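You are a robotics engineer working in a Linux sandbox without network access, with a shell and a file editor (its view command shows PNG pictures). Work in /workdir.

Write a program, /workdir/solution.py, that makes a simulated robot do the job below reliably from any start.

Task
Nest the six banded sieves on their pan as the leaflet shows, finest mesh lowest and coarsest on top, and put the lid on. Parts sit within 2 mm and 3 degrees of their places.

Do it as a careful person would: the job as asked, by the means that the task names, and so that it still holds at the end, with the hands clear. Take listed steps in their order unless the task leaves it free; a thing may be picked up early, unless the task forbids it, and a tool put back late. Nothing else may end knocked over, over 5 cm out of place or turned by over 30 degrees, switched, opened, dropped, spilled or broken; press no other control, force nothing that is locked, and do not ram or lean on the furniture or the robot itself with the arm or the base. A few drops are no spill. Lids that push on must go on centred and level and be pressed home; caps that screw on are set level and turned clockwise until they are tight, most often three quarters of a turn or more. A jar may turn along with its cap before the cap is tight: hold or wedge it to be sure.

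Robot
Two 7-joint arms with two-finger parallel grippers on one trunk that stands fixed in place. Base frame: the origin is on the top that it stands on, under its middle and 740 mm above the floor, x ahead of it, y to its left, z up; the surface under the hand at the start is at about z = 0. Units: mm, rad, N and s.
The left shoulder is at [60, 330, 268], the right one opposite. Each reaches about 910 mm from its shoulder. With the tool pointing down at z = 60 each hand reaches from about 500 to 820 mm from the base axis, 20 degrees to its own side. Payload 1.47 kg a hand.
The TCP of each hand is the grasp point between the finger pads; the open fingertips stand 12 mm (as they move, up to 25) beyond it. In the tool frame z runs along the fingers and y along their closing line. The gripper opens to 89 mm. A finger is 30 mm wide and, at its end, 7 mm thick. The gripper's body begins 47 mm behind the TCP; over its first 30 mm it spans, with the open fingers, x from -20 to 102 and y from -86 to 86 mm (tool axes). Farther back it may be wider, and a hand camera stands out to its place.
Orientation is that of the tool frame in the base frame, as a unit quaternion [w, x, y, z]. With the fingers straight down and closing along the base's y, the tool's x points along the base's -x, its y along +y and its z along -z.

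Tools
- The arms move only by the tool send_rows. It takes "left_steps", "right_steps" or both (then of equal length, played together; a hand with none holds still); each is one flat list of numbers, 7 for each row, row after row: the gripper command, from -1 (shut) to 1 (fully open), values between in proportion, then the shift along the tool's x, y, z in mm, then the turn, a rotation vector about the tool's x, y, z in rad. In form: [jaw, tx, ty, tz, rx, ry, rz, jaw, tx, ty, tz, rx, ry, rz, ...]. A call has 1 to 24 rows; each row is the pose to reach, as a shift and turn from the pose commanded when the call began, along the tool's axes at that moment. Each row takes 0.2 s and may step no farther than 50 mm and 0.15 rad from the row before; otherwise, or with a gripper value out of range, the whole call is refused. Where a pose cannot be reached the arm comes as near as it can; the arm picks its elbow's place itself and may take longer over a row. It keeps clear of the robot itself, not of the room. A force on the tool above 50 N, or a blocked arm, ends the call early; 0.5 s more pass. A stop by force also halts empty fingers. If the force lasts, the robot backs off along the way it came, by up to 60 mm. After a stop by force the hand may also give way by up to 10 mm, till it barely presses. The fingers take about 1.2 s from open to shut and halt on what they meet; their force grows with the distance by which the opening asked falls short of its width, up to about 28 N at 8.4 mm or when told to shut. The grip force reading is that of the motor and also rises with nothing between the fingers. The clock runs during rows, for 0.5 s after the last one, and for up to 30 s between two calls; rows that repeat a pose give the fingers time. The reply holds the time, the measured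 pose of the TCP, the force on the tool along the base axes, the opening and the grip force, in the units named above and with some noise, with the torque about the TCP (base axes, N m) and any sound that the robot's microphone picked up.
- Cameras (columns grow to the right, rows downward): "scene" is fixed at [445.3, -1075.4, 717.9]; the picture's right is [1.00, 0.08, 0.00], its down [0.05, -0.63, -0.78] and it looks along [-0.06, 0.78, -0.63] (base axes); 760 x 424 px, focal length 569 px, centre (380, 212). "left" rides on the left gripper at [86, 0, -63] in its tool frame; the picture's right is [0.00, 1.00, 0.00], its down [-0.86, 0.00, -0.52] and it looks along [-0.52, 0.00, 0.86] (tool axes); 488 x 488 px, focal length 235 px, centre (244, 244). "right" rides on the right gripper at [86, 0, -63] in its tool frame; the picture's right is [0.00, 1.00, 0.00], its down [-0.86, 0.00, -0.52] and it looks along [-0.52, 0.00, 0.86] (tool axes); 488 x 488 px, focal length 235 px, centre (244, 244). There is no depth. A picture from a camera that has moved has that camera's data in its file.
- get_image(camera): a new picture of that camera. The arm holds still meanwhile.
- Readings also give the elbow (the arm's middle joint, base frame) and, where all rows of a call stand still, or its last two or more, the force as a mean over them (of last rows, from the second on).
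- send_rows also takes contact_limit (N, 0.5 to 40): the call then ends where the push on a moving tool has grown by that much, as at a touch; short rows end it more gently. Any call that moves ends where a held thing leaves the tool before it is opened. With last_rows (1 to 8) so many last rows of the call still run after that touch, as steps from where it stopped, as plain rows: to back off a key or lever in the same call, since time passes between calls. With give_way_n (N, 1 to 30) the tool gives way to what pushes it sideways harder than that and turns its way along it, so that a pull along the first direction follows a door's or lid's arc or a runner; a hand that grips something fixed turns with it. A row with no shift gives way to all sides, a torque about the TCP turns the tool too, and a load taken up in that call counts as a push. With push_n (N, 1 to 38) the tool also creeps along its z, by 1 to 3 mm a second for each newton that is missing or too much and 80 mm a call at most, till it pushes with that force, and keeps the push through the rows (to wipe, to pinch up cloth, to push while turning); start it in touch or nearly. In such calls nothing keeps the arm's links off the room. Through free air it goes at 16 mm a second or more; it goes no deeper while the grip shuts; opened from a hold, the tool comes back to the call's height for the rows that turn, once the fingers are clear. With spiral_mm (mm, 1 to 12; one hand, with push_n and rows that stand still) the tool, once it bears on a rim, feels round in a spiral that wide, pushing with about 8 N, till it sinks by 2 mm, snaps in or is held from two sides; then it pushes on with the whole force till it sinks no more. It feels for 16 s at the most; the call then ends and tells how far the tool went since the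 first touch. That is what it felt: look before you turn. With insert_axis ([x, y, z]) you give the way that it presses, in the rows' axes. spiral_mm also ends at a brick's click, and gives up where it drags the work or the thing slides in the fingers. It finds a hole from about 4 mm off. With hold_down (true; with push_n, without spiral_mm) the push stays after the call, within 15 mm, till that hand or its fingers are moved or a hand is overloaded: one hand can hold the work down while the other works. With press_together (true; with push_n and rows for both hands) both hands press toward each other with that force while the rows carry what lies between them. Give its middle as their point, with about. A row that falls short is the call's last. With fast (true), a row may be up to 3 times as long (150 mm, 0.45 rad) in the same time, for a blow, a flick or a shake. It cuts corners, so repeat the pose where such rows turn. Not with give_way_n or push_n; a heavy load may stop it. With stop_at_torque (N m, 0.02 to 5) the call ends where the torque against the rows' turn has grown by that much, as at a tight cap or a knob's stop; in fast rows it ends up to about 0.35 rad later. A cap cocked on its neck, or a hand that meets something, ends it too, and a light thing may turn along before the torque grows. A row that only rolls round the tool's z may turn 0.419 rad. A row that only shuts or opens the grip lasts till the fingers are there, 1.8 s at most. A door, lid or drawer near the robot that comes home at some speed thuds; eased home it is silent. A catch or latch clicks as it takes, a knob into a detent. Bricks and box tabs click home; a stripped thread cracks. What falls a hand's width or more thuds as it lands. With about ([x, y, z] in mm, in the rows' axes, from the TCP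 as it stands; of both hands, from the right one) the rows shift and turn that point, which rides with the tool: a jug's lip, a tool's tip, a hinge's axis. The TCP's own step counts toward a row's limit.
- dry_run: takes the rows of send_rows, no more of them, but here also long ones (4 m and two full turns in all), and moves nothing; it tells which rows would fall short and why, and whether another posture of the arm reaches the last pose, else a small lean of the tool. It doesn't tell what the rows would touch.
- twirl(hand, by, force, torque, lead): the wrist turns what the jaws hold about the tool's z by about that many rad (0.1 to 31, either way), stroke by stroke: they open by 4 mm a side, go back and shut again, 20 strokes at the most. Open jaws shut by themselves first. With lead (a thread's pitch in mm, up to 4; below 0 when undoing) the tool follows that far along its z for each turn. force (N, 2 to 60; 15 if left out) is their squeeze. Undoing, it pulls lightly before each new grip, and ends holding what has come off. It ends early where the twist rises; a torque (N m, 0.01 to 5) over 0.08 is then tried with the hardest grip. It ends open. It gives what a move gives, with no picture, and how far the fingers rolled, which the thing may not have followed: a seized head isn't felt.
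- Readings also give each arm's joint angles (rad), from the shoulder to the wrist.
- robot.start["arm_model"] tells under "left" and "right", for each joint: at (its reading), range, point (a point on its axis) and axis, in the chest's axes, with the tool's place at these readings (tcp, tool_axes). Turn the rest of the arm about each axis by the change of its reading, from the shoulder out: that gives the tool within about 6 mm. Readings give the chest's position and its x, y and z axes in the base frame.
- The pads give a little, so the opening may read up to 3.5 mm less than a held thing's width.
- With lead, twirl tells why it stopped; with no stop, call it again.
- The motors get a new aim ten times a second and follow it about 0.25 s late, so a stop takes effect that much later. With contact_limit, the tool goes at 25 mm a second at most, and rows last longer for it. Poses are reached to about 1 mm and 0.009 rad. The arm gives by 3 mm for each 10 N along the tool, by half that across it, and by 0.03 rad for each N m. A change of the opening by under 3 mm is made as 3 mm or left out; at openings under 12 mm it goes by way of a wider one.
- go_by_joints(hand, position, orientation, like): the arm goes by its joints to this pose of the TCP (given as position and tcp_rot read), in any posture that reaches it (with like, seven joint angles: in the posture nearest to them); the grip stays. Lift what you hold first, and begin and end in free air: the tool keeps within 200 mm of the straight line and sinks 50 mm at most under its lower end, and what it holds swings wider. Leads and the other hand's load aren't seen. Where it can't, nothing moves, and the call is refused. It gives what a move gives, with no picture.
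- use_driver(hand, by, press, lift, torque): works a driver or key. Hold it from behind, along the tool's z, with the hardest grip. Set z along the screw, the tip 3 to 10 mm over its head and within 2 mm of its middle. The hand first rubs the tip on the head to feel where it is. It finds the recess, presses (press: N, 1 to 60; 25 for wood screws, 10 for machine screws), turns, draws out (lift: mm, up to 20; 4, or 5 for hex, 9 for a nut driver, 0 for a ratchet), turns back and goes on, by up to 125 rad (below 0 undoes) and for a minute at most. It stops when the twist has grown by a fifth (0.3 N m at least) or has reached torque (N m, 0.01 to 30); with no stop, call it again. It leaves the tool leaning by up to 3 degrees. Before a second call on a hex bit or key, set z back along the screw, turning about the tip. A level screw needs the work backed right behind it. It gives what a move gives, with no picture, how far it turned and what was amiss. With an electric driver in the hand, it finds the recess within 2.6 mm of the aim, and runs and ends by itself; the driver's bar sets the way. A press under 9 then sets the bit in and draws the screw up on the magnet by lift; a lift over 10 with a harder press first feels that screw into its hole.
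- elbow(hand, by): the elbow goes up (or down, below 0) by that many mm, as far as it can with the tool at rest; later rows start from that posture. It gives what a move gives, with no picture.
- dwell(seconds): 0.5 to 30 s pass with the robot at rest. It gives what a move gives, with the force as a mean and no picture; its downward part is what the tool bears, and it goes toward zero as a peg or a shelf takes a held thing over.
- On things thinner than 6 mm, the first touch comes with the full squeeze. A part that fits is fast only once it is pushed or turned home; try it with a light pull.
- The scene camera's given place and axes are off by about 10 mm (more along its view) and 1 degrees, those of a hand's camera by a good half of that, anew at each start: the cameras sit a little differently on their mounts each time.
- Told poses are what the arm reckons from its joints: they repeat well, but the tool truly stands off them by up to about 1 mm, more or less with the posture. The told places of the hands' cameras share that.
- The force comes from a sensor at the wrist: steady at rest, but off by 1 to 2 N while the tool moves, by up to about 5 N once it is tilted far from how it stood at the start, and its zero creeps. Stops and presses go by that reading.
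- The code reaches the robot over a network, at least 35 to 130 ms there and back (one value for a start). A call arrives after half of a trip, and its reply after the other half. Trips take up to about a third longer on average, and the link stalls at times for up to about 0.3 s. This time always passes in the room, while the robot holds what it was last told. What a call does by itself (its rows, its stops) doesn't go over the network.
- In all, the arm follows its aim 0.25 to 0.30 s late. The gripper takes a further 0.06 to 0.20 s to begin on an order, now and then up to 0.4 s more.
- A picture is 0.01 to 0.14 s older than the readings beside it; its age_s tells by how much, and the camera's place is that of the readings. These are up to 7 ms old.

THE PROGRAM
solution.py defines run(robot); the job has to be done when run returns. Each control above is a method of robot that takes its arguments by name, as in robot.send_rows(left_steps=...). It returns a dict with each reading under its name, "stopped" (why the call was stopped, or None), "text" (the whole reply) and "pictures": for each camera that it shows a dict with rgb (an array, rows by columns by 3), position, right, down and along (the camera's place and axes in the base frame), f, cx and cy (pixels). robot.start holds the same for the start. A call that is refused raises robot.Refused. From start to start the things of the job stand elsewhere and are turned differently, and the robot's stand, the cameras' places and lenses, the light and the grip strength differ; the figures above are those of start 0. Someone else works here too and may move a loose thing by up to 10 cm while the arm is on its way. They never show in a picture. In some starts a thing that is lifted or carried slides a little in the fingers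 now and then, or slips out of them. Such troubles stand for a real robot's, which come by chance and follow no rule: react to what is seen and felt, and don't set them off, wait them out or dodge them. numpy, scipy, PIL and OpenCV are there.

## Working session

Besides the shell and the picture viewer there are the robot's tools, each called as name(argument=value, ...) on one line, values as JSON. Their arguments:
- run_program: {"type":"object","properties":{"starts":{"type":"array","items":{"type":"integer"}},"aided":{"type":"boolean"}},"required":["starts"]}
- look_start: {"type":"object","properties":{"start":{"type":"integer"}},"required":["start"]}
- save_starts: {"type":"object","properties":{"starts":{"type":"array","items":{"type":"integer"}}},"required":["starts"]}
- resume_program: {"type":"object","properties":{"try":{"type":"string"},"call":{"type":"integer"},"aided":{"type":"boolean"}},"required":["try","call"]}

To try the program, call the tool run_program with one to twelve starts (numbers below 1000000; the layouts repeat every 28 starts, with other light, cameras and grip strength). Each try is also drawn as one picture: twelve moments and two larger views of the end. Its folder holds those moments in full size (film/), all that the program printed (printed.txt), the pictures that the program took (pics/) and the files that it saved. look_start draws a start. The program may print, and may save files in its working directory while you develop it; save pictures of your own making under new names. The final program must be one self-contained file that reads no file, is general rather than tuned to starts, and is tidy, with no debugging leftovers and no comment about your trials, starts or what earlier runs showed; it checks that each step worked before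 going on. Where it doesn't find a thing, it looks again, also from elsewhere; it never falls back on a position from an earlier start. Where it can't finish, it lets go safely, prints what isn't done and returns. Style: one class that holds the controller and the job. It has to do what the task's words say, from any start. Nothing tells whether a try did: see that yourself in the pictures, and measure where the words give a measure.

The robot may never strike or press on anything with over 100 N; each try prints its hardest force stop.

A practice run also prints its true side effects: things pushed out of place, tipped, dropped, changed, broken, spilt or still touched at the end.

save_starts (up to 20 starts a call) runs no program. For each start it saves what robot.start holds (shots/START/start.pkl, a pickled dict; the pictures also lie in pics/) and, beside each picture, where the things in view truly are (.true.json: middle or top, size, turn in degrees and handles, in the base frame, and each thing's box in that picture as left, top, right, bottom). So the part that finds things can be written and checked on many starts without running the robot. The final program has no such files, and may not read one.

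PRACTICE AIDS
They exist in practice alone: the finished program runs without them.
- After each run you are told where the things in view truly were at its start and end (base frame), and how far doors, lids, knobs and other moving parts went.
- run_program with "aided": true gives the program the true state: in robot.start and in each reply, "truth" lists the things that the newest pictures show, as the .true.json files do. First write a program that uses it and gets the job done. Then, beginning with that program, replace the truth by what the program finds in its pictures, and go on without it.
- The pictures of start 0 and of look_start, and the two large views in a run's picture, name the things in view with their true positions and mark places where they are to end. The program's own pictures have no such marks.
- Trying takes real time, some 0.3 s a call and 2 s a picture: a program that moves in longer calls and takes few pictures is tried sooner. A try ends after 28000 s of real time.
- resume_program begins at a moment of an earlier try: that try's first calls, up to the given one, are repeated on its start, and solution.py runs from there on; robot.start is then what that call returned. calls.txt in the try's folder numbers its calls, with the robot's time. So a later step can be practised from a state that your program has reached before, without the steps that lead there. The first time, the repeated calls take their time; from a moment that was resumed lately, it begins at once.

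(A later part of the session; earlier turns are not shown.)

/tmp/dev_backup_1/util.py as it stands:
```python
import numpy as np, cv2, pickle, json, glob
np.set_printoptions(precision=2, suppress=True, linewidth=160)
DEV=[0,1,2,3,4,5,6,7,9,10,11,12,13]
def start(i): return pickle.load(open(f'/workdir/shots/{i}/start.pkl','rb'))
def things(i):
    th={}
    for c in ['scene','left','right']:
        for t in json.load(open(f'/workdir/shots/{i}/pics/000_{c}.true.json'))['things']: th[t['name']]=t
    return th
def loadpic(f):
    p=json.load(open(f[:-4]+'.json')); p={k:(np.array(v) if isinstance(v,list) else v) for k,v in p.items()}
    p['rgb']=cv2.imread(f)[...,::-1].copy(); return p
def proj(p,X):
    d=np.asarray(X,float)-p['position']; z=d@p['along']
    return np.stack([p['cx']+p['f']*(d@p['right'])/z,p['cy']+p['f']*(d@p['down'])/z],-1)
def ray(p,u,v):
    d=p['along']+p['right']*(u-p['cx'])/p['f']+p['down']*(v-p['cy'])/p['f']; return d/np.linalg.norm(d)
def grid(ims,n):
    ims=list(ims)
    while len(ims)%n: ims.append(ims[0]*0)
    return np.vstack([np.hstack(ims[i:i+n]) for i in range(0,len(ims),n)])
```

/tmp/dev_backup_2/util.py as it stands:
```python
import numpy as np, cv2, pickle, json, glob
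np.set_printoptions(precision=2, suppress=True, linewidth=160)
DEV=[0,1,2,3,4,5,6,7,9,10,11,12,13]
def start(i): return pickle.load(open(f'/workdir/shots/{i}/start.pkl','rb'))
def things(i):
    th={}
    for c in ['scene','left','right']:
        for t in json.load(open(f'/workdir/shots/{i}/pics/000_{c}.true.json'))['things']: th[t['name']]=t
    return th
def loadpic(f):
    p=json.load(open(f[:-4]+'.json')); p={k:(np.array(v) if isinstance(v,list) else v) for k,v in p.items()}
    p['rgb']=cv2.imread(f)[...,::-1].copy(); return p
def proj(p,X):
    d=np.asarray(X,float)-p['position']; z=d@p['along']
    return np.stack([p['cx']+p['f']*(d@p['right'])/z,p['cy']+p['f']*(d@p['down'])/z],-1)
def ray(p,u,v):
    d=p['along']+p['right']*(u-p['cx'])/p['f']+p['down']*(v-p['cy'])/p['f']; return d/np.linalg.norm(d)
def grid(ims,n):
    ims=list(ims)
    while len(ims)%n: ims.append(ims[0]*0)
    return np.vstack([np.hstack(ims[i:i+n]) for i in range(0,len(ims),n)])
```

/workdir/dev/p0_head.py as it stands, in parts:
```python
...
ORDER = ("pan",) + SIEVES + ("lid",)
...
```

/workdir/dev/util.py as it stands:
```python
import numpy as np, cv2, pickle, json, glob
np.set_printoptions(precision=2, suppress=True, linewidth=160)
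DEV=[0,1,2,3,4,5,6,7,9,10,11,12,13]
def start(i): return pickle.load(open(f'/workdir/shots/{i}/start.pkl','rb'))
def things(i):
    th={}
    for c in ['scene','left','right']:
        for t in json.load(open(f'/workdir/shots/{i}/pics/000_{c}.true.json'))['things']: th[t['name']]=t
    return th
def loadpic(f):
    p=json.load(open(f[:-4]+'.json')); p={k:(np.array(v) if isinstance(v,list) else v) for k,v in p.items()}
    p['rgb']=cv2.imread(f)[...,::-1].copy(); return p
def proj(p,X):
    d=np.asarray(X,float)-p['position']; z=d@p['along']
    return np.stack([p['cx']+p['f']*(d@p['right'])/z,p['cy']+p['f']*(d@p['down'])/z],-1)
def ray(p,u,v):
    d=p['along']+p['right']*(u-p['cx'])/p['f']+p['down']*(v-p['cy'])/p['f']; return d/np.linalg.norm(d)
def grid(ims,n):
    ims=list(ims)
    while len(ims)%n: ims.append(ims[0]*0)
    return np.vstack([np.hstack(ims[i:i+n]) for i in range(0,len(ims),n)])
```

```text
======================================================================================================================================================================================================================================================================================================================================================================================================================================================================================================================================================================================================================================================================================================================================================================================================================================================================================================================================================================================================================================================================================================================================================================================================================================================================================================================================================================================================================================================================================================================================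==============================================================================================================================================================================================================================

start 6: the program ran to its end; ended at 431 s after 277 calls; force stops 0; side effects: none; picture: runs/010_start6/film.png
truly, at the start (base frame, mm): red-banded sieve middle [418.0, -245.0, 19.0], turned -27.0 degrees; blue-banded sieve middle [383.0, 172.0, 19.0], turned -178.0 degrees; yellow-banded sieve middle [117.0, -161.0, 19.0], turned -168.0 degrees; green-banded sieve middle [161.0, 49.0, 19.0], turned 142.0 degrees; white-banded sieve middle [191.0, -447.0, 19.0], turned -41.0 degrees; black-banded sieve middle [404.0, 34.0, 19.0], turned 99.0 degrees; small sieve lid middle [415.0, -505.0, 17.0], turned 123.0 degrees; sieve stack leaflet middle [634.0, -120.0, 133.0], turned -83.0 degrees; small sieve pan middle [275.0, -150.0, 15.0], turned -90.0 degrees
truly, at the end (base frame, mm): red-banded sieve middle [276.0, -150.0, 41.0], turned -46.0 degrees; blue-banded sieve middle [277.0, -150.0, 71.0], turned 133.0 degrees; yellow-banded sieve middle [277.0, -150.0, 101.0], turned -137.0 degrees; green-banded sieve middle [277.0, -150.0, 131.0], turned 134.0 degrees; white-banded sieve middle [277.0, -150.0, 161.0], turned 89.0 degrees; black-banded sieve middle [277.0, -150.0, 191.0], turned 89.0 degrees; small sieve lid middle [278.0, -149.0, 219.0], turned -174.0 degrees
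2.0 J[ 0.67 -0.67  0.03  2.57  0.01  1.24 -0.04]  
 #274 t426.7 send r p[278.0, -149.1, 314.8] q[0.004, 0.936, 0.351, 0.0] F[0.2, 0.4, 0.3] o42.0 J[ 0.66 -0.67  0.03  2.38  0.01  1.44 -0.04]  
 #275 look right
    note lid c[ 277.66 -149.11  212.27] tilt[-0.1  -0.19] seen 1.00 found 0.92 TRUE [278.0, -149.0, 219.0] tilt 0 err [-0.35 -0.13 -0.23]
RESULT lid True miss [ 0.49 -0.03  0.93] abs 0.27 tilt [-0.1  -0.19] (219.0, 7.0)
 #276 t428.9 go_b r p[324.5, -427.4, 379.4] q[0.001, 0.984, 0.18, 0.0] F[0.5, 0.3, 0.5] o42.0 J[-0.35 -0.64  0.    2.17 -0.    1.61 -0.71] JERR 0.02  
 #277 t431.0 go_b r p[105.1, -596.8, 439.7] q[-0.001, 1.0, -0.001, -0.001] F[0.3, 0.4, 0.2] o42.0 J[-1.32 -0.61 -0.04  1.96 -0.03  1.78 -1.37] JERR 0.07  
Done: the six sieves are nested on their pan, with the lid on.
=================================================================================================================================================================================================================================================================================================================================================================================================================================================================================================================================================================================================================================================================================================================================================================================================================================================================================================================================================================================================================================================================================================================================================================================================================================================================================================================================================================================================================================================================================================================================================================================================================================================================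===================================================================================================

start 7: the program ran to its end; ended at 455 s after 302 calls; force stops 0; side effects: none; picture: runs/010_start7/film.png
truly, at the start (base frame, mm): red-banded sieve middle [240.0, -418.0, 19.0], turned -129.0 degrees; blue-banded sieve middle [322.0, 113.0, 19.0], turned -165.0 degrees; yellow-banded sieve middle [426.0, -182.0, 19.0], turned 116.0 degrees; green-banded sieve middle [537.0, 6.0, 19.0], turned -79.0 degrees; white-banded sieve middle [151.0, -622.0, 19.0], turned 71.0 degrees; black-banded sieve middle [210.0, -79.0, 19.0], turned 132.0 degrees; small sieve lid middle [383.0, -683.0, 17.0], turned 63.0 degrees; small sieve pan middle [275.0, -250.0, 15.0], turned -90.0 degrees; sieve stack leaflet middle [640.0, -315.0, 133.0], turned -93.0 degrees; sealed sample jar middle [710.0, 170.0, 57.0], turned -70.0 degrees
truly, at the end (base frame, mm): red-banded sieve middle [277.0, -249.0, 41.0], turned -70.0 degrees; blue-banded sieve middle [277.0, -249.0, 71.0], turned 155.0 degrees; yellow-banded sieve middle [277.0, -249.0, 101.0], turned 108.0 degrees; green-banded sieve middle [277.0, -249.0, 131.0], turned -95.0 degrees; white-banded sieve middle [277.0, -249.0, 161.0], turned 154.0 degrees; black-banded sieve middle [277.0, -249.0, 191.0], turned 110.0 degrees; small sieve lid middle [278.0, -249.0, 219.0], turned 139.0 degrees
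.7 J[ 0.36 -0.9  -0.01  2.7  -0.01  1.33 -0.09]  
 #299 t451.7 send r p[276.3, -250.1, 309.7] q[0.002, 0.975, 0.223, 0.001] F[-0.5, 0.2, 0.2] o41.7 J[ 0.36 -0.88 -0.    2.5  -0.01  1.52 -0.09]  
 #300 look right
    note lid c[ 277.22 -249.88  212.46] tilt[-0.18  0.13] seen 1.00 found 1.00 TRUE [278.0, -249.0, 219.0] tilt 0 err [-0.8  -0.87 -0.04]
RESULT lid True miss [ 0.1  -0.42  0.58] abs 0.46 tilt [-0.18  0.13] (219.0, 6.5)
 #301 t453.5 go_b r p[277.9, -456.6, 378.3] q[-0.001, 0.993, 0.114, -0.002] F[-0.6, 0.2, 0.3] o41.7 J[-0.53 -0.74  0.    2.23  0.    1.66 -0.76] JERR 0.01  
 #302 t455.4 go_b r p[106.0, -596.0, 440.4] q[0.0, 1.0, 0.0, 0.0] F[-0.5, 0.2, 0.3] o41.7 J[-1.32 -0.61 -0.04  1.96 -0.02  1.79 -1.36] JERR 0.07  
Done: the six sieves are nested on their pan, with the lid on.
=================================================================================================================================================================================================================================================================================================================================================================================================================================================================================================================================================================================================================================================================================================================================================================================================================================================================================================================================================================================================================================================================================================================================================================================================================================================================================================================================================================================================================================================================================================================================================================================================================================================================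===================================================================================================

start 11: the program ran to its end; ended at 387 s after 249 calls; force stops 0; side effects: none; picture: runs/010_start11/film.png
truly, at the start (base frame, mm): red-banded sieve middle [374.0, -126.0, 19.0], turned -169.0 degrees; blue-banded sieve middle [-31.0, -183.0, 19.0], turned 45.0 degrees; yellow-banded sieve middle [485.0, -354.0, 19.0], turned 43.0 degrees; green-banded sieve middle [142.0, 58.0, 19.0], turned 51.0 degrees; white-banded sieve middle [297.0, -535.0, 19.0], turned 11.0 degrees; black-banded sieve middle [143.0, -198.0, 19.0], turned 52.0 degrees; small sieve lid middle [639.0, -422.0, 17.0], turned 17.0 degrees; sieve stack leaflet middle [548.0, -3.0, 133.0], turned -44.0 degrees; small sieve pan middle [301.0, -265.0, 15.0], turned -45.0 degrees
truly, at the end (base frame, mm): red-banded sieve middle [302.0, -266.0, 41.0], turned -158.0 degrees; blue-banded sieve middle [302.0, -265.0, 71.0], turned -113.0 degrees; yellow-banded sieve middle [302.0, -265.0, 101.0], turned 65.0 degrees; green-banded sieve middle [302.0, -265.0, 131.0], turned -24.0 degrees; white-banded sieve middle [303.0, -266.0, 161.0], turned 66.0 degrees; black-banded sieve middle [303.0, -266.0, 191.0], turned -67.0 degrees; small sieve lid middle [303.0, -266.0, 219.0], turned 41.0 degrees; sealed sample jar middle [311.0, 339.0, 57.0], turned -25.0 degrees; sealed sample jar middle [219.0, 403.0, 57.0], turned -45.0 degrees
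[ 0.26 -0.81  0.    2.67  0.    1.28  0.03]  
 #246 t382.8 send r p[302.6, -265.9, 309.1] q[0.0, 0.994, 0.112, 0.001] F[0.1, -0.2, -0.6] o41.4 J[ 0.25 -0.8   0.01  2.46  0.    1.48  0.03]  
 #247 look right
    note lid c[ 302.82 -265.39  212.37] tilt[ 0.1  -0.01] seen 1.00 found 0.88 TRUE [303.0, -266.0, 219.0] tilt 0 err [-0.17  0.61 -0.13]
RESULT lid True miss [ 0.4  -0.05  0.49] abs 0.37 tilt [ 0.1  -0.01] (219.0, -4.5)
 #248 t384.8 go_b r p[281.7, -473.0, 376.5] q[0.0, 0.998, 0.058, 0.001] F[0.2, -0.2, -0.7] o41.4 J[-0.55 -0.7  -0.02  2.21 -0.01  1.63 -0.67] JERR 0.03  
 #249 t387.2 go_b r p[106.8, -596.0, 439.3] q[0.001, 1.0, 0.001, 0.001] F[0.2, -0.3, -0.6] o41.4 J[-1.32 -0.61 -0.04  1.97 -0.02  1.78 -1.36] JERR 0.08  
Done: the six sieves are nested on their pan, with the lid on.
=================================================================================================================================================================================================================================================================================================================================================================================================================================================================================================================================================================================================================================================================================================================================================================================================================================================================================================================================================================================================================================================================================================================================================================================================================================================================================================================================================================================================================================================================================================================================================================================================================================================================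===================================================================================================
```

```bash
cd /workdir; for d in runs/010_*; do echo "== $d"; grep -h -E "Trouble|RESULT.*False|Traceback" $d/printed.txt | cut -c1-150; done; echo; grep -h RESULT runs/010_*/printed.txt | awk '{print}' | cut -c1-120 | grep -v lid | head -80
```

```text
== runs/010_start0
== runs/010_start1
RESULT green False miss [0.11 0.27 0.98] abs 1.27 tilt [-0.75  0.07] (132.0, -7.5)
RESULT white False miss [-0.16 -0.07  1.65] abs 1.21 tilt [ 0.19 -0.47] (162.0, -9.0)
RESULT white False miss [-0.4   0.12  1.13] abs 0.84 tilt [ 0.63 -0.7 ] (162.0, 7.5)
== runs/010_start10
Trouble: not found: white.
Trouble: not found: white.
Trouble: not found: white.
Trouble: the lid part slipped out of the fingers.
== runs/010_start11
== runs/010_start2
RESULT white False miss [-0.41 -0.3   0.84] abs 0.78 tilt [-0.39 -0.54] (162.0, -4.0)
== runs/010_start3
Trouble: the green part isn't where it was.
== runs/010_start4
Trouble: the red part slipped out of the fingers.
RESULT blue False miss [0.12 0.72 0.95] abs 0.85 tilt [-0.35 -0.35] (72.0, 5.0)
== runs/010_start41
Trouble: the red part isn't where it was.
Trouble: the red part slipped out of the fingers.
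== runs/010_start5
RESULT white False miss [-0.24  0.25  0.88] abs 1.14 tilt [ 0.01 -0.41] (162.0, 9.0)
RESULT white False miss [0.22 0.83 0.93] abs 1.16 tilt [-0.38 -0.82] (162.0, 3.0)
== runs/010_start6
Trouble: the red part isn't where it was.
Trouble: the lid part slipped out of the fingers.
== runs/010_start7
Trouble: the blue part isn't where it was.
RESULT blue False miss [ 0.27 -0.55  0.85] abs 0.66 tilt [0.09 0.57] (72.0, -5.0)
RESULT white False miss [ 0.37 -0.99  0.76] abs 0.86 tilt [-0.72  0.66] (162.0, -2.5)
== runs/010_start9
Trouble: the red part isn't where it was.
RESULT red False miss [0.63 1.09 0.77] abs 0.82 tilt [-0.37 -0.4 ] (42.0, -1.0)

RESULT red True miss [-0.05 -0.55  0.13] abs 0.19 tilt [-0.17 -0.05] (41.0, 0.5)
RESULT blue True miss [-0.2  -0.9   0.19] abs 0.47 tilt [-0.74  0.01] (72.0, 4.0)
RESULT yellow True miss [-1.3   0.27 -0.26] abs 0.41 tilt [ 0.67 -0.42] (102.0, 3.0)
RESULT green True miss [ 0.23 -0.22 -0.78] abs -0.35 tilt [ 0.15 -0.34] (131.0, 0.5)
RESULT white True miss [-0.04  0.17  0.41] abs 0.17 tilt [-0.05 -0.17] (161.0, -1.0)
RESULT black True miss [ 0.55  0.46 -0.37] abs -0.15 tilt [-0.1 -0. ] (191.0, -0.5)
RESULT red True miss [0.51 0.54 0.13] abs 0.24 tilt [0.07 0.15] (41.0, -2.5)
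RESULT blue True miss [-0.04  0.07  0.15] abs 0.43 tilt [-0.08 -0.35] (72.0, 4.0)
RESULT yellow True miss [-0.23  0.27 -0.27] abs 0.33 tilt [-0.09 -0.01] (102.0, -2.5)
RESULT green False miss [0.11 0.27 0.98] abs 1.27 tilt [-0.75  0.07] (132.0, -7.5)
RESULT green True miss [ 0.1  -0.21 -0.68] abs -0.51 tilt [ 0.43 -0.32] (131.0, -0.5)
RESULT white False miss [-0.16 -0.07  1.65] abs 1.21 tilt [ 0.19 -0.47] (162.0, -9.0)
RESULT white False miss [-0.4   0.12  1.13] abs 0.84 tilt [ 0.63 -0.7 ] (162.0, 7.5)
RESULT white True miss [0.18 0.39 0.96] abs 0.79 tilt [ 0.48 -0.87] (162.0, -6.0)
RESULT black True miss [ 0.2  -0.65 -0.42] abs 0.39 tilt [ 0.35 -0.62] (192.0, -1.0)
RESULT red True miss [ 0.57 -0.33 -0.08] abs -0.03 tilt [ 0.03 -0.06] (41.0, -2.5)
RESULT blue True miss [-0.33 -0.18 -0.43] abs -0.43 tilt [-0.07 -0.01] (71.0, -1.5)
RESULT yellow True miss [ 0.16 -0.6   0.02] abs -0.30 tilt [ 0.14 -0.1 ] (101.0, -1.0)
RESULT green True miss [0.09 0.78 0.14] abs -0.07 tilt [ 0.05 -0.15] (131.0, 0.0)
RESULT white True miss [-0.06  0.2   0.35] abs 0.32 tilt [-0.46 -0.4 ] (162.0, -2.5)
RESULT black True miss [-0.55  0.2  -0.82] abs -0.39 tilt [ 0.1 -0.1] (191.0, 0.0)
RESULT red True miss [ 1.15 -0.89  0.19] abs 0.27 tilt [-0.09  0.  ] (41.0, -0.5)
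RESULT blue True miss [ 0.4   0.02 -0.44] abs -0.15 tilt [-0.22 -0.1 ] (71.0, 0.0)
RESULT yellow True miss [0.12 0.66 0.45] abs 0.43 tilt [-0.29 -0.44] (102.0, -2.0)
RESULT green True miss [ 0.29 -0.62 -0.51] abs -0.10 tilt [ 0.16 -0.  ] (131.0, 1.0)
RESULT white True miss [-0.16  0.64  0.21] abs 0.16 tilt [-0.1  -0.08] (161.0, -1.0)
RESULT black True miss [ 0.12 -0.93 -0.26] abs -0.11 tilt [ 0.08 -0.06] (191.0, 2.0)
RESULT red True miss [-0.   -0.51 -0.13] abs -0.08 tilt [-0.01 -0.11] (41.0, -2.0)
RESULT blue True miss [ 0.38 -0.28  0.26] abs 0.24 tilt [-0.12 -0.12] (71.0, 0.5)
RESULT yellow True miss [ 0.03  0.14 -0.14] abs 0.14 tilt [0.13 0.01] (101.0, -2.0)
RESULT green True miss [ 0.36 -0.08 -0.16] abs -0.04 tilt [0.05 0.07] (131.0, 0.0)
RESULT white False miss [-0.41 -0.3   0.84] abs 0.78 tilt [-0.39 -0.54] (162.0, -4.0)
RESULT white True miss [ 0.07  0.51 -0.2 ] abs -0.21 tilt [-0.09  0.01] (161.0, 1.0)
RESULT black True miss [ 0.66 -0.04 -0.06] abs -0.26 tilt [0.1  0.06] (191.0, -1.0)
RESULT red True miss [-0.28 -0.19  0.28] abs 0.36 tilt [0.13 0.2 ] (41.0, -1.0)
RESULT blue True miss [-0.   -0.56 -0.35] abs 0.05 tilt [0.14 0.17] (71.0, -2.0)
RESULT yellow True miss [ 0.29 -0.75  0.6 ] abs 0.62 tilt [0.12 0.5 ] (102.0, 0.5)
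RESULT green True miss [ 0.16 -0.22 -0.32] abs 0.37 tilt [0.06 0.02] (131.0, -0.5)
RESULT white True miss [ 0.17  0.46 -0.3 ] abs 0.03 tilt [-0.    0.08] (161.0, -1.0)
RESULT black True miss [-0.61  0.35 -0.04] abs 0.06 tilt [-0.05  0.09] (191.0, 0.5)
RESULT red True miss [ 0.5   0.1  -0.22] abs -0.18 tilt [0.03 0.33] (41.0, -2.0)
RESULT blue False miss [0.12 0.72 0.95] abs 0.85 tilt [-0.35 -0.35] (72.0, 5.0)
RESULT blue True miss [-0.26 -0.16  0.39] abs 0.35 tilt [0.13 0.08] (71.0, -3.0)
RESULT yellow True miss [ 0.67  0.38 -0.59] abs -0.17 tilt [0.07 0.32] (101.0, -2.0)
RESULT green True miss [ 0.46 -0.29 -0.21] abs -0.43 tilt [-0.04  0.05] (131.0, 0.0)
RESULT white True miss [-0.53  0.6   0.19] abs -0.14 tilt [-0.05  0.26] (161.0, 1.0)
RESULT black True miss [-0.35 -0.02 -0.04] abs -0.08 tilt [-0.1   0.08] (191.0, 0.0)
RESULT red True miss [ 0.12 -0.33 -0.05] abs -0.04 tilt [0.15 0.29] (41.0, 1.5)
RESULT blue True miss [0.16 0.11 0.08] abs 0.05 tilt [0.2  0.13] (71.0, -2.0)
RESULT yellow True miss [-0.6  -0.38 -0.12] abs -0.01 tilt [0.25 0.06] (101.0, -0.5)
RESULT green True miss [-0.2  -0.04 -0.1 ] abs -0.11 tilt [-0.02  0.16] (131.0, 2.0)
RESULT white True miss [-0.13 -0.05  0.49] abs 0.45 tilt [-0.51  0.2 ] (162.0, -2.5)
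RESULT black True miss [0.19 0.49 0.54] abs 1.01 tilt [-0.62  0.56] (192.0, -2.0)
RESULT red True miss [-0.48  1.25  0.2 ] abs 0.33 tilt [-0.22 -0.02] (41.0, -2.0)
RESULT blue True miss [-0.82  0.22 -0.2 ] abs 0.26 tilt [-0.13 -0.02] (71.0, 1.5)
RESULT yellow True miss [ 0.5  -0.43 -0.64] abs -0.43 tilt [-0.06  0.31] (101.0, 0.0)
RESULT green True miss [0.06 0.36 0.71] abs 0.38 tilt [-0.21 -0.  ] (131.0, -0.5)
RESULT white False miss [-0.24  0.25  0.88] abs 1.14 tilt [ 0.01 -0.41] (162.0, 9.0)
RESULT white False miss [0.22 0.83 0.93] abs 1.16 tilt [-0.38 -0.82] (162.0, 3.0)
RESULT white True miss [-0.09  0.38  0.89] abs 1.11 tilt [ 0.46 -0.7 ] (162.0, 6.0)
RESULT black True miss [ 0.29 -0.23  0.7 ] abs 1.89 tilt [-0.09 -0.08] (193.0, 2.0)
RESULT red True miss [ 0.68 -0.63 -0.37] abs -0.23 tilt [-0.41 -0.07] (41.0, -1.0)
RESULT blue True miss [ 0.19  0.05 -0.19] abs -0.38 tilt [-0.11 -0.21] (71.0, -2.0)
RESULT yellow True miss [ 0.28 -0.06 -0.02] abs -0.29 tilt [-0.21 -0.28] (101.0, -1.0)
RESULT green True miss [0.15 0.65 0.05] abs -0.25 tilt [0.16 0.08] (131.0, 2.0)
RESULT white True miss [-0.03  0.15 -0.44] abs -0.67 tilt [ 0.32 -0.23] (161.0, 0.0)
RESULT black True miss [0.41 0.27 0.01] abs -0.60 tilt [ 0.02 -0.18] (191.0, 0.0)
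RESULT red True miss [ 0.39  1.06 -0.28] abs -0.23 tilt [-0.1  0.3] (41.0, -1.5)
RESULT blue False miss [ 0.27 -0.55  0.85] abs 0.66 tilt [0.09 0.57] (72.0, -5.0)
RESULT blue True miss [-0.11 -0.07 -0.14] abs -0.30 tilt [0.07 0.18] (71.0, 0.0)
RESULT yellow True miss [0.52 1.06 0.53] abs 0.40 tilt [0.25 0.17] (101.0, -2.0)
RESULT green True miss [ 0.21  0.5  -0.38] abs 0.09 tilt [-0.14  0.15] (131.0, -0.5)
RESULT white False miss [ 0.37 -0.99  0.76] abs 0.86 tilt [-0.72  0.66] (162.0, -2.5)
RESULT white True miss [-0.42  0.18  0.33] abs 0.40 tilt [0.03 0.32] (162.0, 2.5)
RESULT black True miss [ 0.14 -0.3  -0.56] abs -0.09 tilt [-0.04  0.24] (191.0, 1.0)
RESULT red False miss [0.63 1.09 0.77] abs 0.82 tilt [-0.37 -0.4 ] (42.0, -1.0)
RESULT red True miss [-0.    0.58  0.02] abs 0.15 tilt [-0.07  0.12] (41.0, 0.0)
RESULT blue True miss [ 0.54 -0.3  -0.11] abs 0.12 tilt [0.2  0.03] (71.0, 0.5)
RESULT yellow True miss [0.49 0.34 0.16] abs 0.41 tilt [ 0.08 -0.28] (101.0, -2.0)
RESULT green True miss [ 0.1   0.36 -0.27] abs 0.18 tilt [0.12 0.05] (131.0, -0.5)
```

View /workdir/runs/010_start1/film.png

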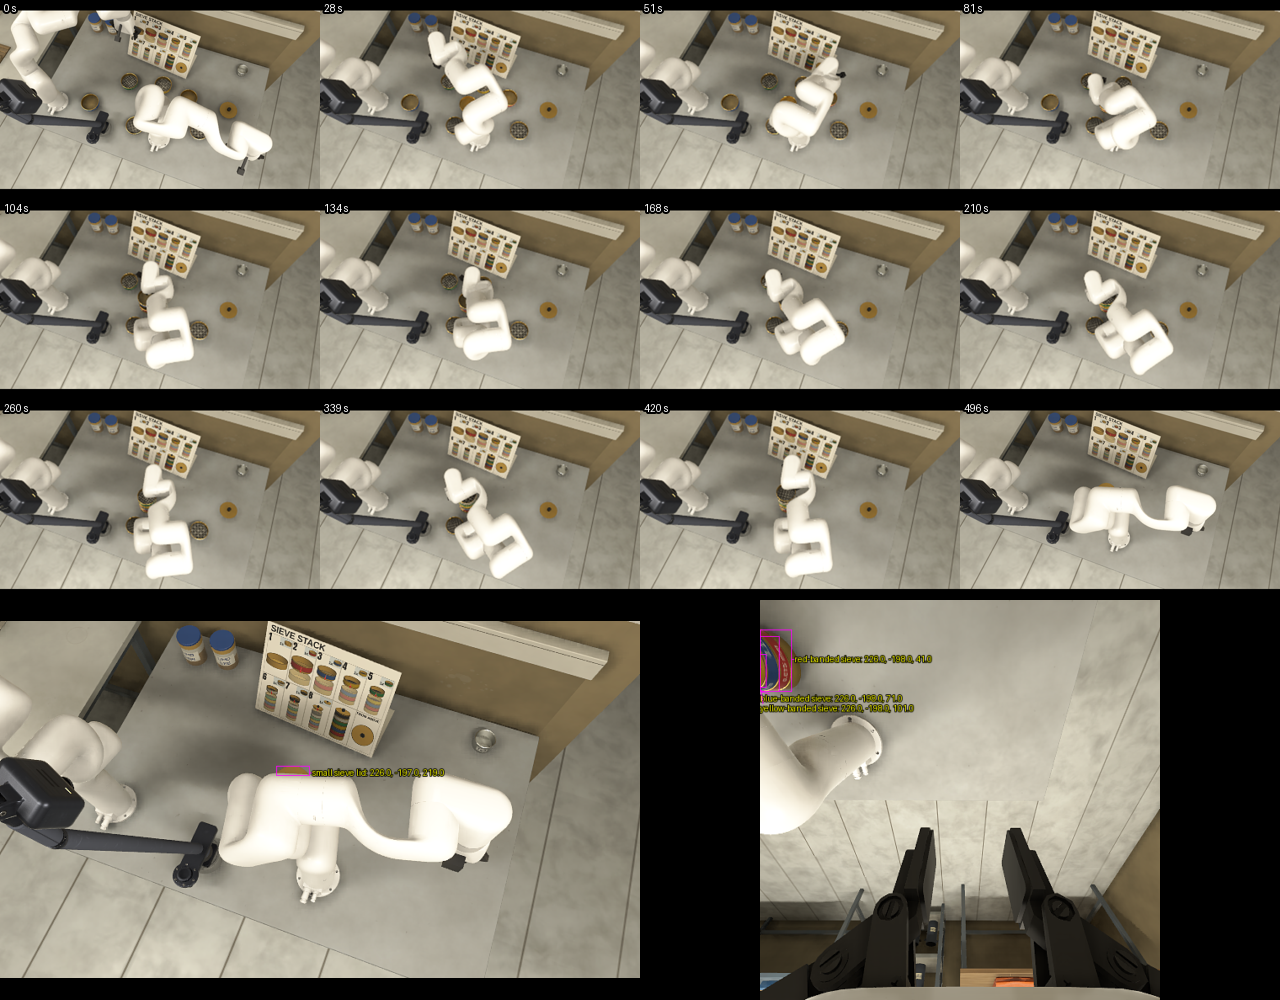

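```bash
cd /workdir; cat dev/lib.py; cat > dev/t_drift.py <<'E'
import pickle,glob,sys,numpy as np
O=['pan','red','blue','yellow','green','white','black','lid']
def short(n): return n.split('-')[0] if 'banded' in n else n.split()[-1]
for d in sorted(sum([glob.glob('runs/%s_*'%r) for r in sys.argv[1:]],[])):
    L=pickle.load(open(d+'/log.pkl','rb'))['log']
    T={}
    for e in L:
        for t in e['truth'] or []: T[short(t['name'])]=(np.array(t['centre']),e['n'],t.get('tilt'))
    p=T['pan']
    print(d, 'pan',p[0][:2],'@',p[1],'/',L[-1]['n'],' '.join('%s@%d'%((T[k][0][:2]-p[0][:2]).astype(int),T[k][1]) for k in O[1:]))
E
python3 dev/t_drift.py 010; python3 -c "
import json;print(json.dumps(json.load(open('/workdir/shots/0/pics/000_scene.true.json')))[:2500])"
```

```text
import time,sys,os
exec(open('/workdir/dev/util.py').read())
exec(''.join(open(f).read() for f in sorted(glob.glob('/workdir/dev/p[0-9]_*.py'))))
def short(n): return n.split('-')[0] if 'banded' in n else n.split()[-1]
def true_leaflet(t):
    a=np.radians(t['yaw']); e=np.array([np.cos(a),np.sin(a),0]); n=np.array([-e[1],e[0],0])
    return Record(origin=np.array([*t['centre'][:2],0])-96.5*n,back=n,across=e)
def fresh(i):
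    s=start(i); J=SieveStacker(Record(start=s)); J.state=dict(s); return J,s
def true_parts(i):
    P={}
    th=things(i)
    if i==1: th['small sieve pan']={'centre':[225,-200,15]}
    for n,t in th.items():
        k=short(n)
        if k in ORDER: P[k]=Record(name=k,centre=np.array([*t['centre'][:2],HEIGHT[k]]),normal=UP)
    return P
def draw(J,im,view,part,k,covers=(),col=None):
    pts,sides,signs,seen=J.rim_edges(view,part,covers)
    px=(J.project(view,pts)+.5)*k
    for e in range(len(pts)):
        for j in range(0,pts.shape[1],2):
            if seen[e,j]:
                ok=not hasattr(part,'tops') or (part.tops[e,j]>0.025 and abs(part.offsets[e,j])<.9)
                cv2.circle(im,tuple(int(a*8) for a in px[e,j]),8,col or ((0,255,0) if ok else (0,0,255)),-1,cv2.LINE_AA,3)
def big(p,k): return cv2.resize(np.ascontiguousarray(p['rgb'][...,::-1]),None,fx=k,fy=k,interpolation=cv2.INTER_CUBIC)
def loadrun(run):
    """list of (J, view, entry, picture) makers for a logged run"""
    d=pickle.load(open(f'/workdir/runs/{run}/log.pkl','rb'))
    files=sorted(f for f in glob.glob(f'/workdir/runs/{run}/pics/*.png') if not os.path.basename(f).startswith('000_'))
    assert len(files)>=len(d['log']),(len(files),len(d['log']))
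    for e,f in zip(d['log'],files[len(files)-len(d['log']):]):
        assert f.endswith(e['camera']+'.png'); e['file']=f; e['start']=d['start']
        e['true']={short(t['name']):t for t in e['truth'] or []}
    return d['log']
def restore(e):
    J=SieveStacker(Record(start=e['start'])); J.state=e['state']; J.mount={h:m.copy() for h,m in e['mount'].items()}
    J.parts={k:Record(name=k,centre=c,normal=n) for k,(c,n) in e['parts'].items()}; J.held=e['held'] and Record(**e['held'])
    J.stacked=list(e['stacked']); J.leaflet=e['leaflet']; J.wall=e['wall']; p=loadpic(e['file'])
    return J,J.prepare(e['camera'],p),p
runs/010_start0 pan [ 299. -196.] @ 238 / 238 [0 0]@238 [0 0]@238 [0 0]@238 [0 0]@238 [0 0]@238 [0 0]@238 [1 1]@238
runs/010_start1 pan [ 226. -198.] @ 326 / 326 [0 0]@326 [0 0]@326 [0 0]@326 [0 0]@326 [0 0]@326 [0 0]@326 [0 1]@326
runs/010_start10 pan [ 275. -250.] @ 349 / 349 [0 0]@349 [0 0]@349 [0 0]@349 [0 0]@349 [0 0]@349 [0 0]@349 [1 1]@349
runs/010_start11 pan [ 302. -266.] @ 247 / 247 [0 0]@247 [0 1]@247 [0 1]@247 [0 1]@247 [1 0]@247 [1 0]@247 [1 0]@247
runs/010_start2 pan [ 301. -195.] @ 272 / 272 [0 0]@272 [0 0]@272 [0 0]@272 [1 0]@272 [1 0]@272 [1 0]@272 [1 0]@272
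runs/010_start3 pan [159. -55.] @ 268 / 268 [0 0]@268 [0 0]@268 [0 1]@268 [1 1]@268 [1 1]@268 [1 1]@268 [1 2]@268
runs/010_start4 pan [ 226. -199.] @ 275 / 275 [0 0]@275 [0 0]@275 [1 0]@275 [0 1]@275 [0 1]@275 [1 1]@275 [1 2]@275
runs/010_start41 pan [ 275. -250.] @ 276 / 276 [0 0]@276 [0 0]@276 [0 0]@276 [0 0]@276 [0 0]@276 [0 0]@276 [1 0]@276
runs/010_start5 pan [275. -49.] @ 292 / 292 [0 0]@292 [0 0]@292 [0 1]@292 [0 1]@292 [-1  0]@292 [0 1]@292 [1 1]@292
runs/010_start6 pan [ 276. -150.] @ 275 / 275 [0 0]@275 [1 0]@275 [1 0]@275 [1 0]@275 [1 0]@275 [1 0]@275 [2 1]@275
runs/010_start7 pan [ 277. -249.] @ 300 / 300 [0 0]@300 [0 0]@300 [0 0]@300 [0 0]@300 [0 0]@300 [0 0]@300 [1 0]@300
runs/010_start9 pan [ 230. -124.] @ 279 / 279 [1 1]@279 [1 1]@279 [1 1]@279 [1 1]@279 [1 1]@279 [1 2]@279 [2 2]@279
{"time_s": 0.0, "things": [{"name": "red-banded sieve", "centre": [496.0, -139.0, 19.0], "size": [105.0, 105.0, 38.0], "yaw": -85.0, "tilt": 0, "foot_top_z": [0.0, 38.0], "box": [410, 168, 462, 212]}, {"name": "blue-banded sieve", "centre": [112.0, 80.0, 19.0], "size": [105.0, 105.0, 38.0], "yaw": 132.0, "tilt": 0, "foot_top_z": [0.0, 38.0], "box": [249, 112, 295, 147]}, {"name": "yellow-banded sieve", "centre": [270.0, -344.0, 19.0], "size": [105.0, 105.0, 38.0], "yaw": 49.0, "tilt": 0, "foot_top_z": [0.0, 38.0], "box": [280, 227, 340, 281]}, {"name": "green-banded sieve", "centre": [392.0, -9.0, 19.0], "size": [105.0, 105.0, 38.0], "yaw": 32.0, "tilt": 0, "foot_top_z": [0.0, 38.0], "box": [378, 134, 411, 173]}, {"name": "white-banded sieve", "centre": [392.0, -559.0, 19.0], "size": [105.0, 105.0, 38.0], "yaw": 40.0, "tilt": 0, "foot_top_z": [0.0, 38.0], "box": [334, 321, 406, 392]}, {"name": "black-banded sieve", "centre": [166.0, -76.0, 19.0], "size": [105.0, 105.0, 38.0],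 "yaw": -73.0, "tilt": 0, "foot_top_z": [0.0, 38.0], "box": [256, 147, 306, 188]}, {"name": "small sieve lid", "centre": [678.0, -406.0, 17.0], "size": [105.0, 105.0, 33.0], "yaw": 113.0, "tilt": 0, "foot_top_z": [0.0, 33.0], "box": [514, 271, 578, 319]}, {"name": "sieve stack leaflet", "centre": [581.0, 65.0, 133.0], "size": [420.0, 193.0, 265.0], "yaw": -43.0, "tilt": 0, "foot_top_z": [0.0, 265.0], "box": [384, 4, 589, 203]}, {"name": "small sieve pan", "centre": [301.0, -194.0, 15.0], "size": [105.0, 105.0, 30.0], "yaw": -45.0, "tilt": 0, "foot_top_z": [0.0, 30.0], "box": [311, 184, 364, 227]}]}
```

View /workdir/start0/pics/000_scene.png

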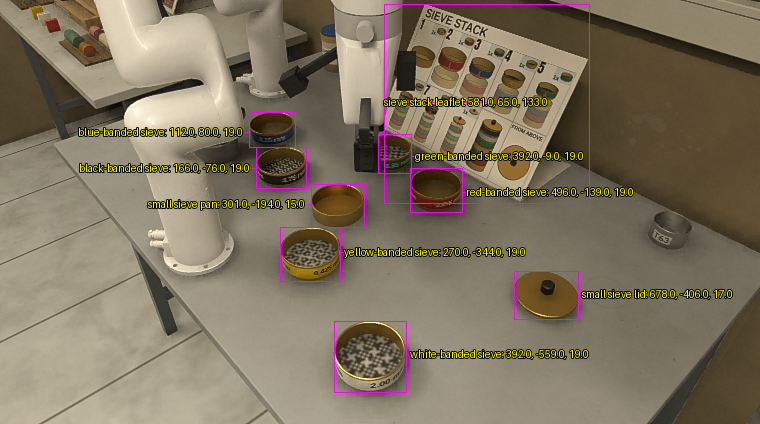

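```bash
cd /workdir; awk '/PLAN lid/{f=1} f' runs/010_start9/printed.txt | cut -c1-190 | sed 's/J\[.*\]//' | head -70
```

```text
PLAN lid ('right', array([ 0.,  0., 29.]), np.float64(1.4), np.float64(1.4), 70) 0.1s
 #249 t380.7 send r p[273.3, -148.3, 279.7] q[-0.001, 0.868, 0.497, -0.002] F[0.0, -0.2, -0.3] o42.2   
 #250 t382.6 go_b r p[464.1, -121.4, 108.9] q[0.0, 0.966, 0.259, -0.001] F[-0.1, -0.1, -0.2] o42.2  JERR 0.02  
 #251 look right
    note lid c[ 463.14 -116.52   10.98] tilt[-0.05  0.03] seen 1.00 found 1.00 TRUE [463.0, -116.0, 17.0] tilt 0 err [ 0.13 -0.51  0.48]
 #252 t383.9 send r p[462.0, -116.5, 74.4] q[0.001, 0.966, 0.26, 0.0] F[0.0, 0.0, 0.0] o42.2   
 #253 look right
    note lid c[ 463.21 -116.44   10.84] tilt[-0.11  0.05] seen 0.81 found 0.96 TRUE [463.0, -116.0, 17.0] tilt 0 err [ 0.2  -0.43  0.34]
 #254 t386.5 send r p[463.8, -115.8, 39.7] q[0.001, 0.966, 0.259, 0.0] F[-0.2, -0.1, -0.1] o42.2   
 #255 t388.1 send r p[463.7, -115.8, 39.5] q[0.001, 0.966, 0.26, 0.0] F[-0.3, 0.1, -0.2] o22.1   
 #256 t389.9 send r p[463.1, -116.5, 109.8] q[0.001, 0.966, 0.259, 0.001] F[-0.2, -0.1, -1.2] o22.1   
 #257 t391.3 go_b r p[350.3, -137.6, 274.7] q[-0.003, 0.986, 0.167, 0.0] F[-0.2, 0.0, -1.5] o22.1  JERR 0.01  
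 #258 t392.4 go_b r p[229.8, -122.5, 291.7] q[-0.001, 0.907, 0.422, -0.002] F[0.0, -0.1, -1.1] o22.1  JERR 0.02  
 #259 t393.5 dwel r p[230.5, -122.9, 291.2] q[0.0, 0.907, 0.422, -0.001] F[-0.1, -0.1, -1.3] o22.1   
 #260 look right
    held lid c[ 229.67 -123.37  262.84] tilt[ 0.05 -0.03] seen 0.00 found 0.00 TRUE [230.0, -123.0, 268.0] tilt 0 err [-0.32 -0.37  1.34]
      in tool [-0.84 -0.31 28.36] [-0.09  0.01]
    note black c[ 230.53 -122.63  210.01] tilt[0.05 0.07] seen 0.37 found 1.00 TRUE [231.0, -123.0, 191.0] tilt 0 err [-0.48  0.34  0.01]
 #261 t395.0 send r p[231.2, -122.1, 272.2] q[0.0, 0.907, 0.422, -0.001] F[-0.2, 0.0, -1.3] o22.1   
 #262 look right
    held lid c[ 230.59 -122.77  244.07] tilt[ 0.07 -0.03] seen 0.00 found 0.00 TRUE [231.0, -122.0, 249.0] tilt 0 err [-0.4  -0.77  1.57]
      in tool [-0.85 -0.01 28.14] [-0.08  0.02]
    note black c[ 230.96 -122.72  209.96] tilt[0.06 0.08] seen 0.32 found 1.00 TRUE [231.0, -123.0, 191.0] tilt 0 err [-0.06  0.25 -0.04]
 #263 t396.4 send r p[231.6, -122.1, 259.3] q[0.0, 0.907, 0.422, -0.001] F[-0.1, -0.1, -1.1] o22.1   
 #264 t397.8 send r p[231.6, -121.9, 251.1] q[0.002, 0.907, 0.422, 0.002] F[-0.2, -0.1, -1.2] o22.1   
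 #265 t399.8 send r p[231.8, -121.8, 241.5] q[-0.001, 0.907, 0.422, 0.0] F[-0.3, -0.1, -0.1] o22.1  stopped in row 7 (right hand): the force on th
 #266 t401.8 send r p[231.8, -121.8, 241.5] q[0.0, 0.907, 0.422, 0.0] F[-1.0, -1.0, 2.6] o22.1   
    PRESSED lid None 1.40
 #267 t403.6 send r p[231.7, -121.8, 245.8] q[0.0, 0.934, 0.357, -0.002] F[-0.2, 0.1, -1.0] o22.1   
 #268 t405.6 send r p[232.2, -121.5, 241.5] q[0.0, 0.934, 0.357, -0.001] F[-0.7, 0.5, 3.2] o22.1   
    PRESSED lid -8.4 1.40
 #269 t407.3 send r p[232.1, -122.2, 244.7] q[0.0, 0.916, 0.401, -0.003] F[-0.1, -0.2, -1.3] o22.1   
 #270 t409.3 send r p[232.2, -121.6, 241.3] q[0.0, 0.916, 0.401, -0.002] F[-1.9, -2.0, 4.0] o22.1   
    PRESSED lid 5.6 1.21
 #271 t411.1 send r p[231.8, -122.0, 245.4] q[0.0, 0.896, 0.443, -0.003] F[0.1, -0.1, -1.2] o22.1   
 #272 t413.1 send r p[232.0, -121.7, 241.3] q[0.0, 0.897, 0.442, -0.003] F[-1.3, -1.6, 2.5] o22.1   
    PRESSED lid 5.6 1.21
 #273 t414.9 send r p[231.8, -122.3, 245.1] q[-0.002, 0.873, 0.487, -0.001] F[-0.1, -0.2, -1.2] o22.1   
 #274 t416.8 send r p[231.9, -121.8, 241.4] q[0.0, 0.874, 0.486, -0.001] F[-1.4, -1.4, 3.5] o22.1   
    PRESSED lid 5.6 1.30
 #275 t418.6 send r p[231.6, -122.2, 245.7] q[0.0, 0.901, 0.434, -0.001] F[-0.2, -0.3, -1.2] o22.1   
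 #276 t420.6 send r p[232.0, -121.6, 241.4] q[0.0, 0.901, 0.434, -0.001] F[-0.8, -1.4, 2.2] o22.1   
    PRESSED lid -7.3 1.30
    release lid c[ 231.41 -122.28  213.27] tilt[ 0.07 -0.03] seen 0.00 found 0.00 TRUE [231.0, -122.0, 249.0] tilt 0 err [  0.42  -0.29 -29.23]
 #277 t422.0 send r p[231.9, -121.8, 240.0] q[0.0, 0.903, 0.43, -0.001] F[-0.3, -0.3, -0.3] o41.5   
 #278 t423.8 send r p[231.6, -122.1, 309.9] q[0.0, 0.903, 0.43, -0.001] F[0.1, -0.2, -0.2] o41.5   
 #279 look right
    note lid c[ 231.3  -122.25  213.14] tilt[ 0.02 -0.01] seen 1.00 found 1.00 TRUE [232.0, -122.0, 219.0] tilt 0 err [-0.69 -0.25  0.64]
RESULT lid True miss [0.35 0.48 1.18] abs 1.14 tilt [ 0.02 -0.01] (219.0, 7.5)
 #280 t425.5 go_b r p[331.9, -295.7, 354.6] q[-0.001, 0.956, 0.292, 0.001] F[0.1, 0.1, -0.4] o41.5  JERR 0.00  
 #281 t427.2 go_b r p[279.7, -492.9, 398.3] q[0.0, 0.988, 0.151, 0.001] F[-0.3, -0.1, -0.1] o41.5  JERR 0.04  
 #282 t429.6 go_b r p[106.6, -596.0, 439.6] q[0.001, 1.0, 0.003, 0.0] F[-0.1, -0.4, -0.2] o41.5  JERR 0.07  
Done: the six sieves are nested on their pan, with the lid on.
==============================================================================================================================================================================================
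```

```bash
cd /workdir; cat > dev/t_bias.py <<'E'
exec(open('dev/lib.py').read())
import re
from collections import defaultdict
D=defaultdict(list)
for d in sorted(sum([glob.glob('runs/%s_*'%r) for r in sys.argv[1:]],[])):
    L=pickle.load(open(d+'/log.pkl','rb'))['log']
    T={short(t['name']):np.array(t['centre']) for t in L[-1]['truth']}
    h=L[-1]['camera']; sh=np.array([60,330 if h=='left' else -330]); r=T['lid'][:2]-sh; r=r/np.linalg.norm(r); M=np.array([r,[-r[1],r[0]]])
    for a,b in zip(ORDER,ORDER[1:]):
        if a in T and b in T: D['step '+b].append(M@(T[b]-T[a])[:2])
    if 'pan' in T: D['total'].append(M@(T['lid']-T['pan'])[:2])
    prev=''
    for line in open(d+'/printed.txt'):
        m=re.match(r'\s+(note|held|release) (\w+) c\[(.*?)\].*err \[(.*?)\]',line)
        if m:
            c=np.array(m[3].split(),float); e=np.array(m[4].split(),float)
            if np.hypot(*(c-T['lid'])[:2])<8 and m[1]!='release' and np.hypot(*e[:2])<3:
                D[m[1]+(' lid' if m[2]=='lid' else ' sieve')+(' after' if prev=='release' else '')].append(M@e[:2])
            prev=m[1]
for k,v in D.items():
    v=np.array(v); print(k,len(v),v.mean(0),'+-',v.std(0)/np.sqrt(len(v)),'sd',v.std(0))
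E
python3 dev/t_bias.py 010; python3 dev/t_bias.py 008 007 006
```

```text
step red 12 [ 0.12 -0.01] +- [0.11 0.01] sd [0.39 0.04]
step blue 12 [0.09 0.03] +- [0.06 0.1 ] sd [0.22 0.33]
step yellow 12 [0.21 0.03] +- [0.11 0.08] sd [0.37 0.27]
step green 12 [ 0.09 -0.  ] +- [0.08 0.15] sd [0.26 0.51]
step white 12 [-0.06 -0.09] +- [0.13 0.1 ] sd [0.45 0.35]
step black 12 [ 0.25 -0.01] +- [0.13 0.08] sd [0.45 0.26]
step lid 12 [0.78 0.06] +- [0.13 0.15] sd [0.45 0.52]
total 12 [1.47 0.  ] +- [0.19 0.14] sd [0.65 0.5 ]
held sieve 164 [-0.16  0.06] +- [0.04 0.03] sd [0.55 0.41]
note sieve 211 [-0.17  0.12] +- [0.04 0.03] sd [0.58 0.4 ]
note sieve after 82 [-0.13  0.14] +- [0.06 0.04] sd [0.57 0.35]
held lid 24 [-0.48  0.09] +- [0.08 0.07] sd [0.39 0.37]
note lid after 12 [-0.58  0.04] +- [0.1  0.13] sd [0.36 0.44]
step red 17 [-0.02 -0.08] +- [0.06 0.05] sd [0.26 0.21]
step blue 18 [-25.3    4.67] +- [24.46  4.48] sd [103.78  19.  ]
step yellow 18 [ 24.14 -12.99] +- [23.28 12.78] sd [98.78 54.22]
step green 18 [-5.16 28.45] +- [11.15 19.11] sd [47.31 81.08]
step white 18 [ 15.48 -77.57] +- [14.53 42.78] sd [ 61.66 181.49]
step black 18 [-12.54  67.9 ] +- [20.09 35.93] sd [ 85.23 152.44]
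step lid 18 [ 55.88 -31.63] +- [32.81 22.03] sd [139.21  93.47]
total 17 [ 41.51 -22.53] +- [27.78 15.27] sd [114.53  62.94]
held sieve 283 [-0.11  0.17] +- [0.04 0.03] sd [0.61 0.48]
note sieve 446 [-0.18  0.1 ] +- [0.03 0.02] sd [0.54 0.43]
note sieve after 141 [-0.2   0.12] +- [0.04 0.03] sd [0.49 0.4 ]
held lid 55 [-0.76  0.06] +- [0.05 0.05] sd [0.39 0.35]
note lid after 27 [-0.06  0.04] +- [0.11 0.1 ] sd [0.57 0.5 ]
note lid 27 [-0.3  -0.28] +- [0.11 0.15] sd [0.58 0.78]
```

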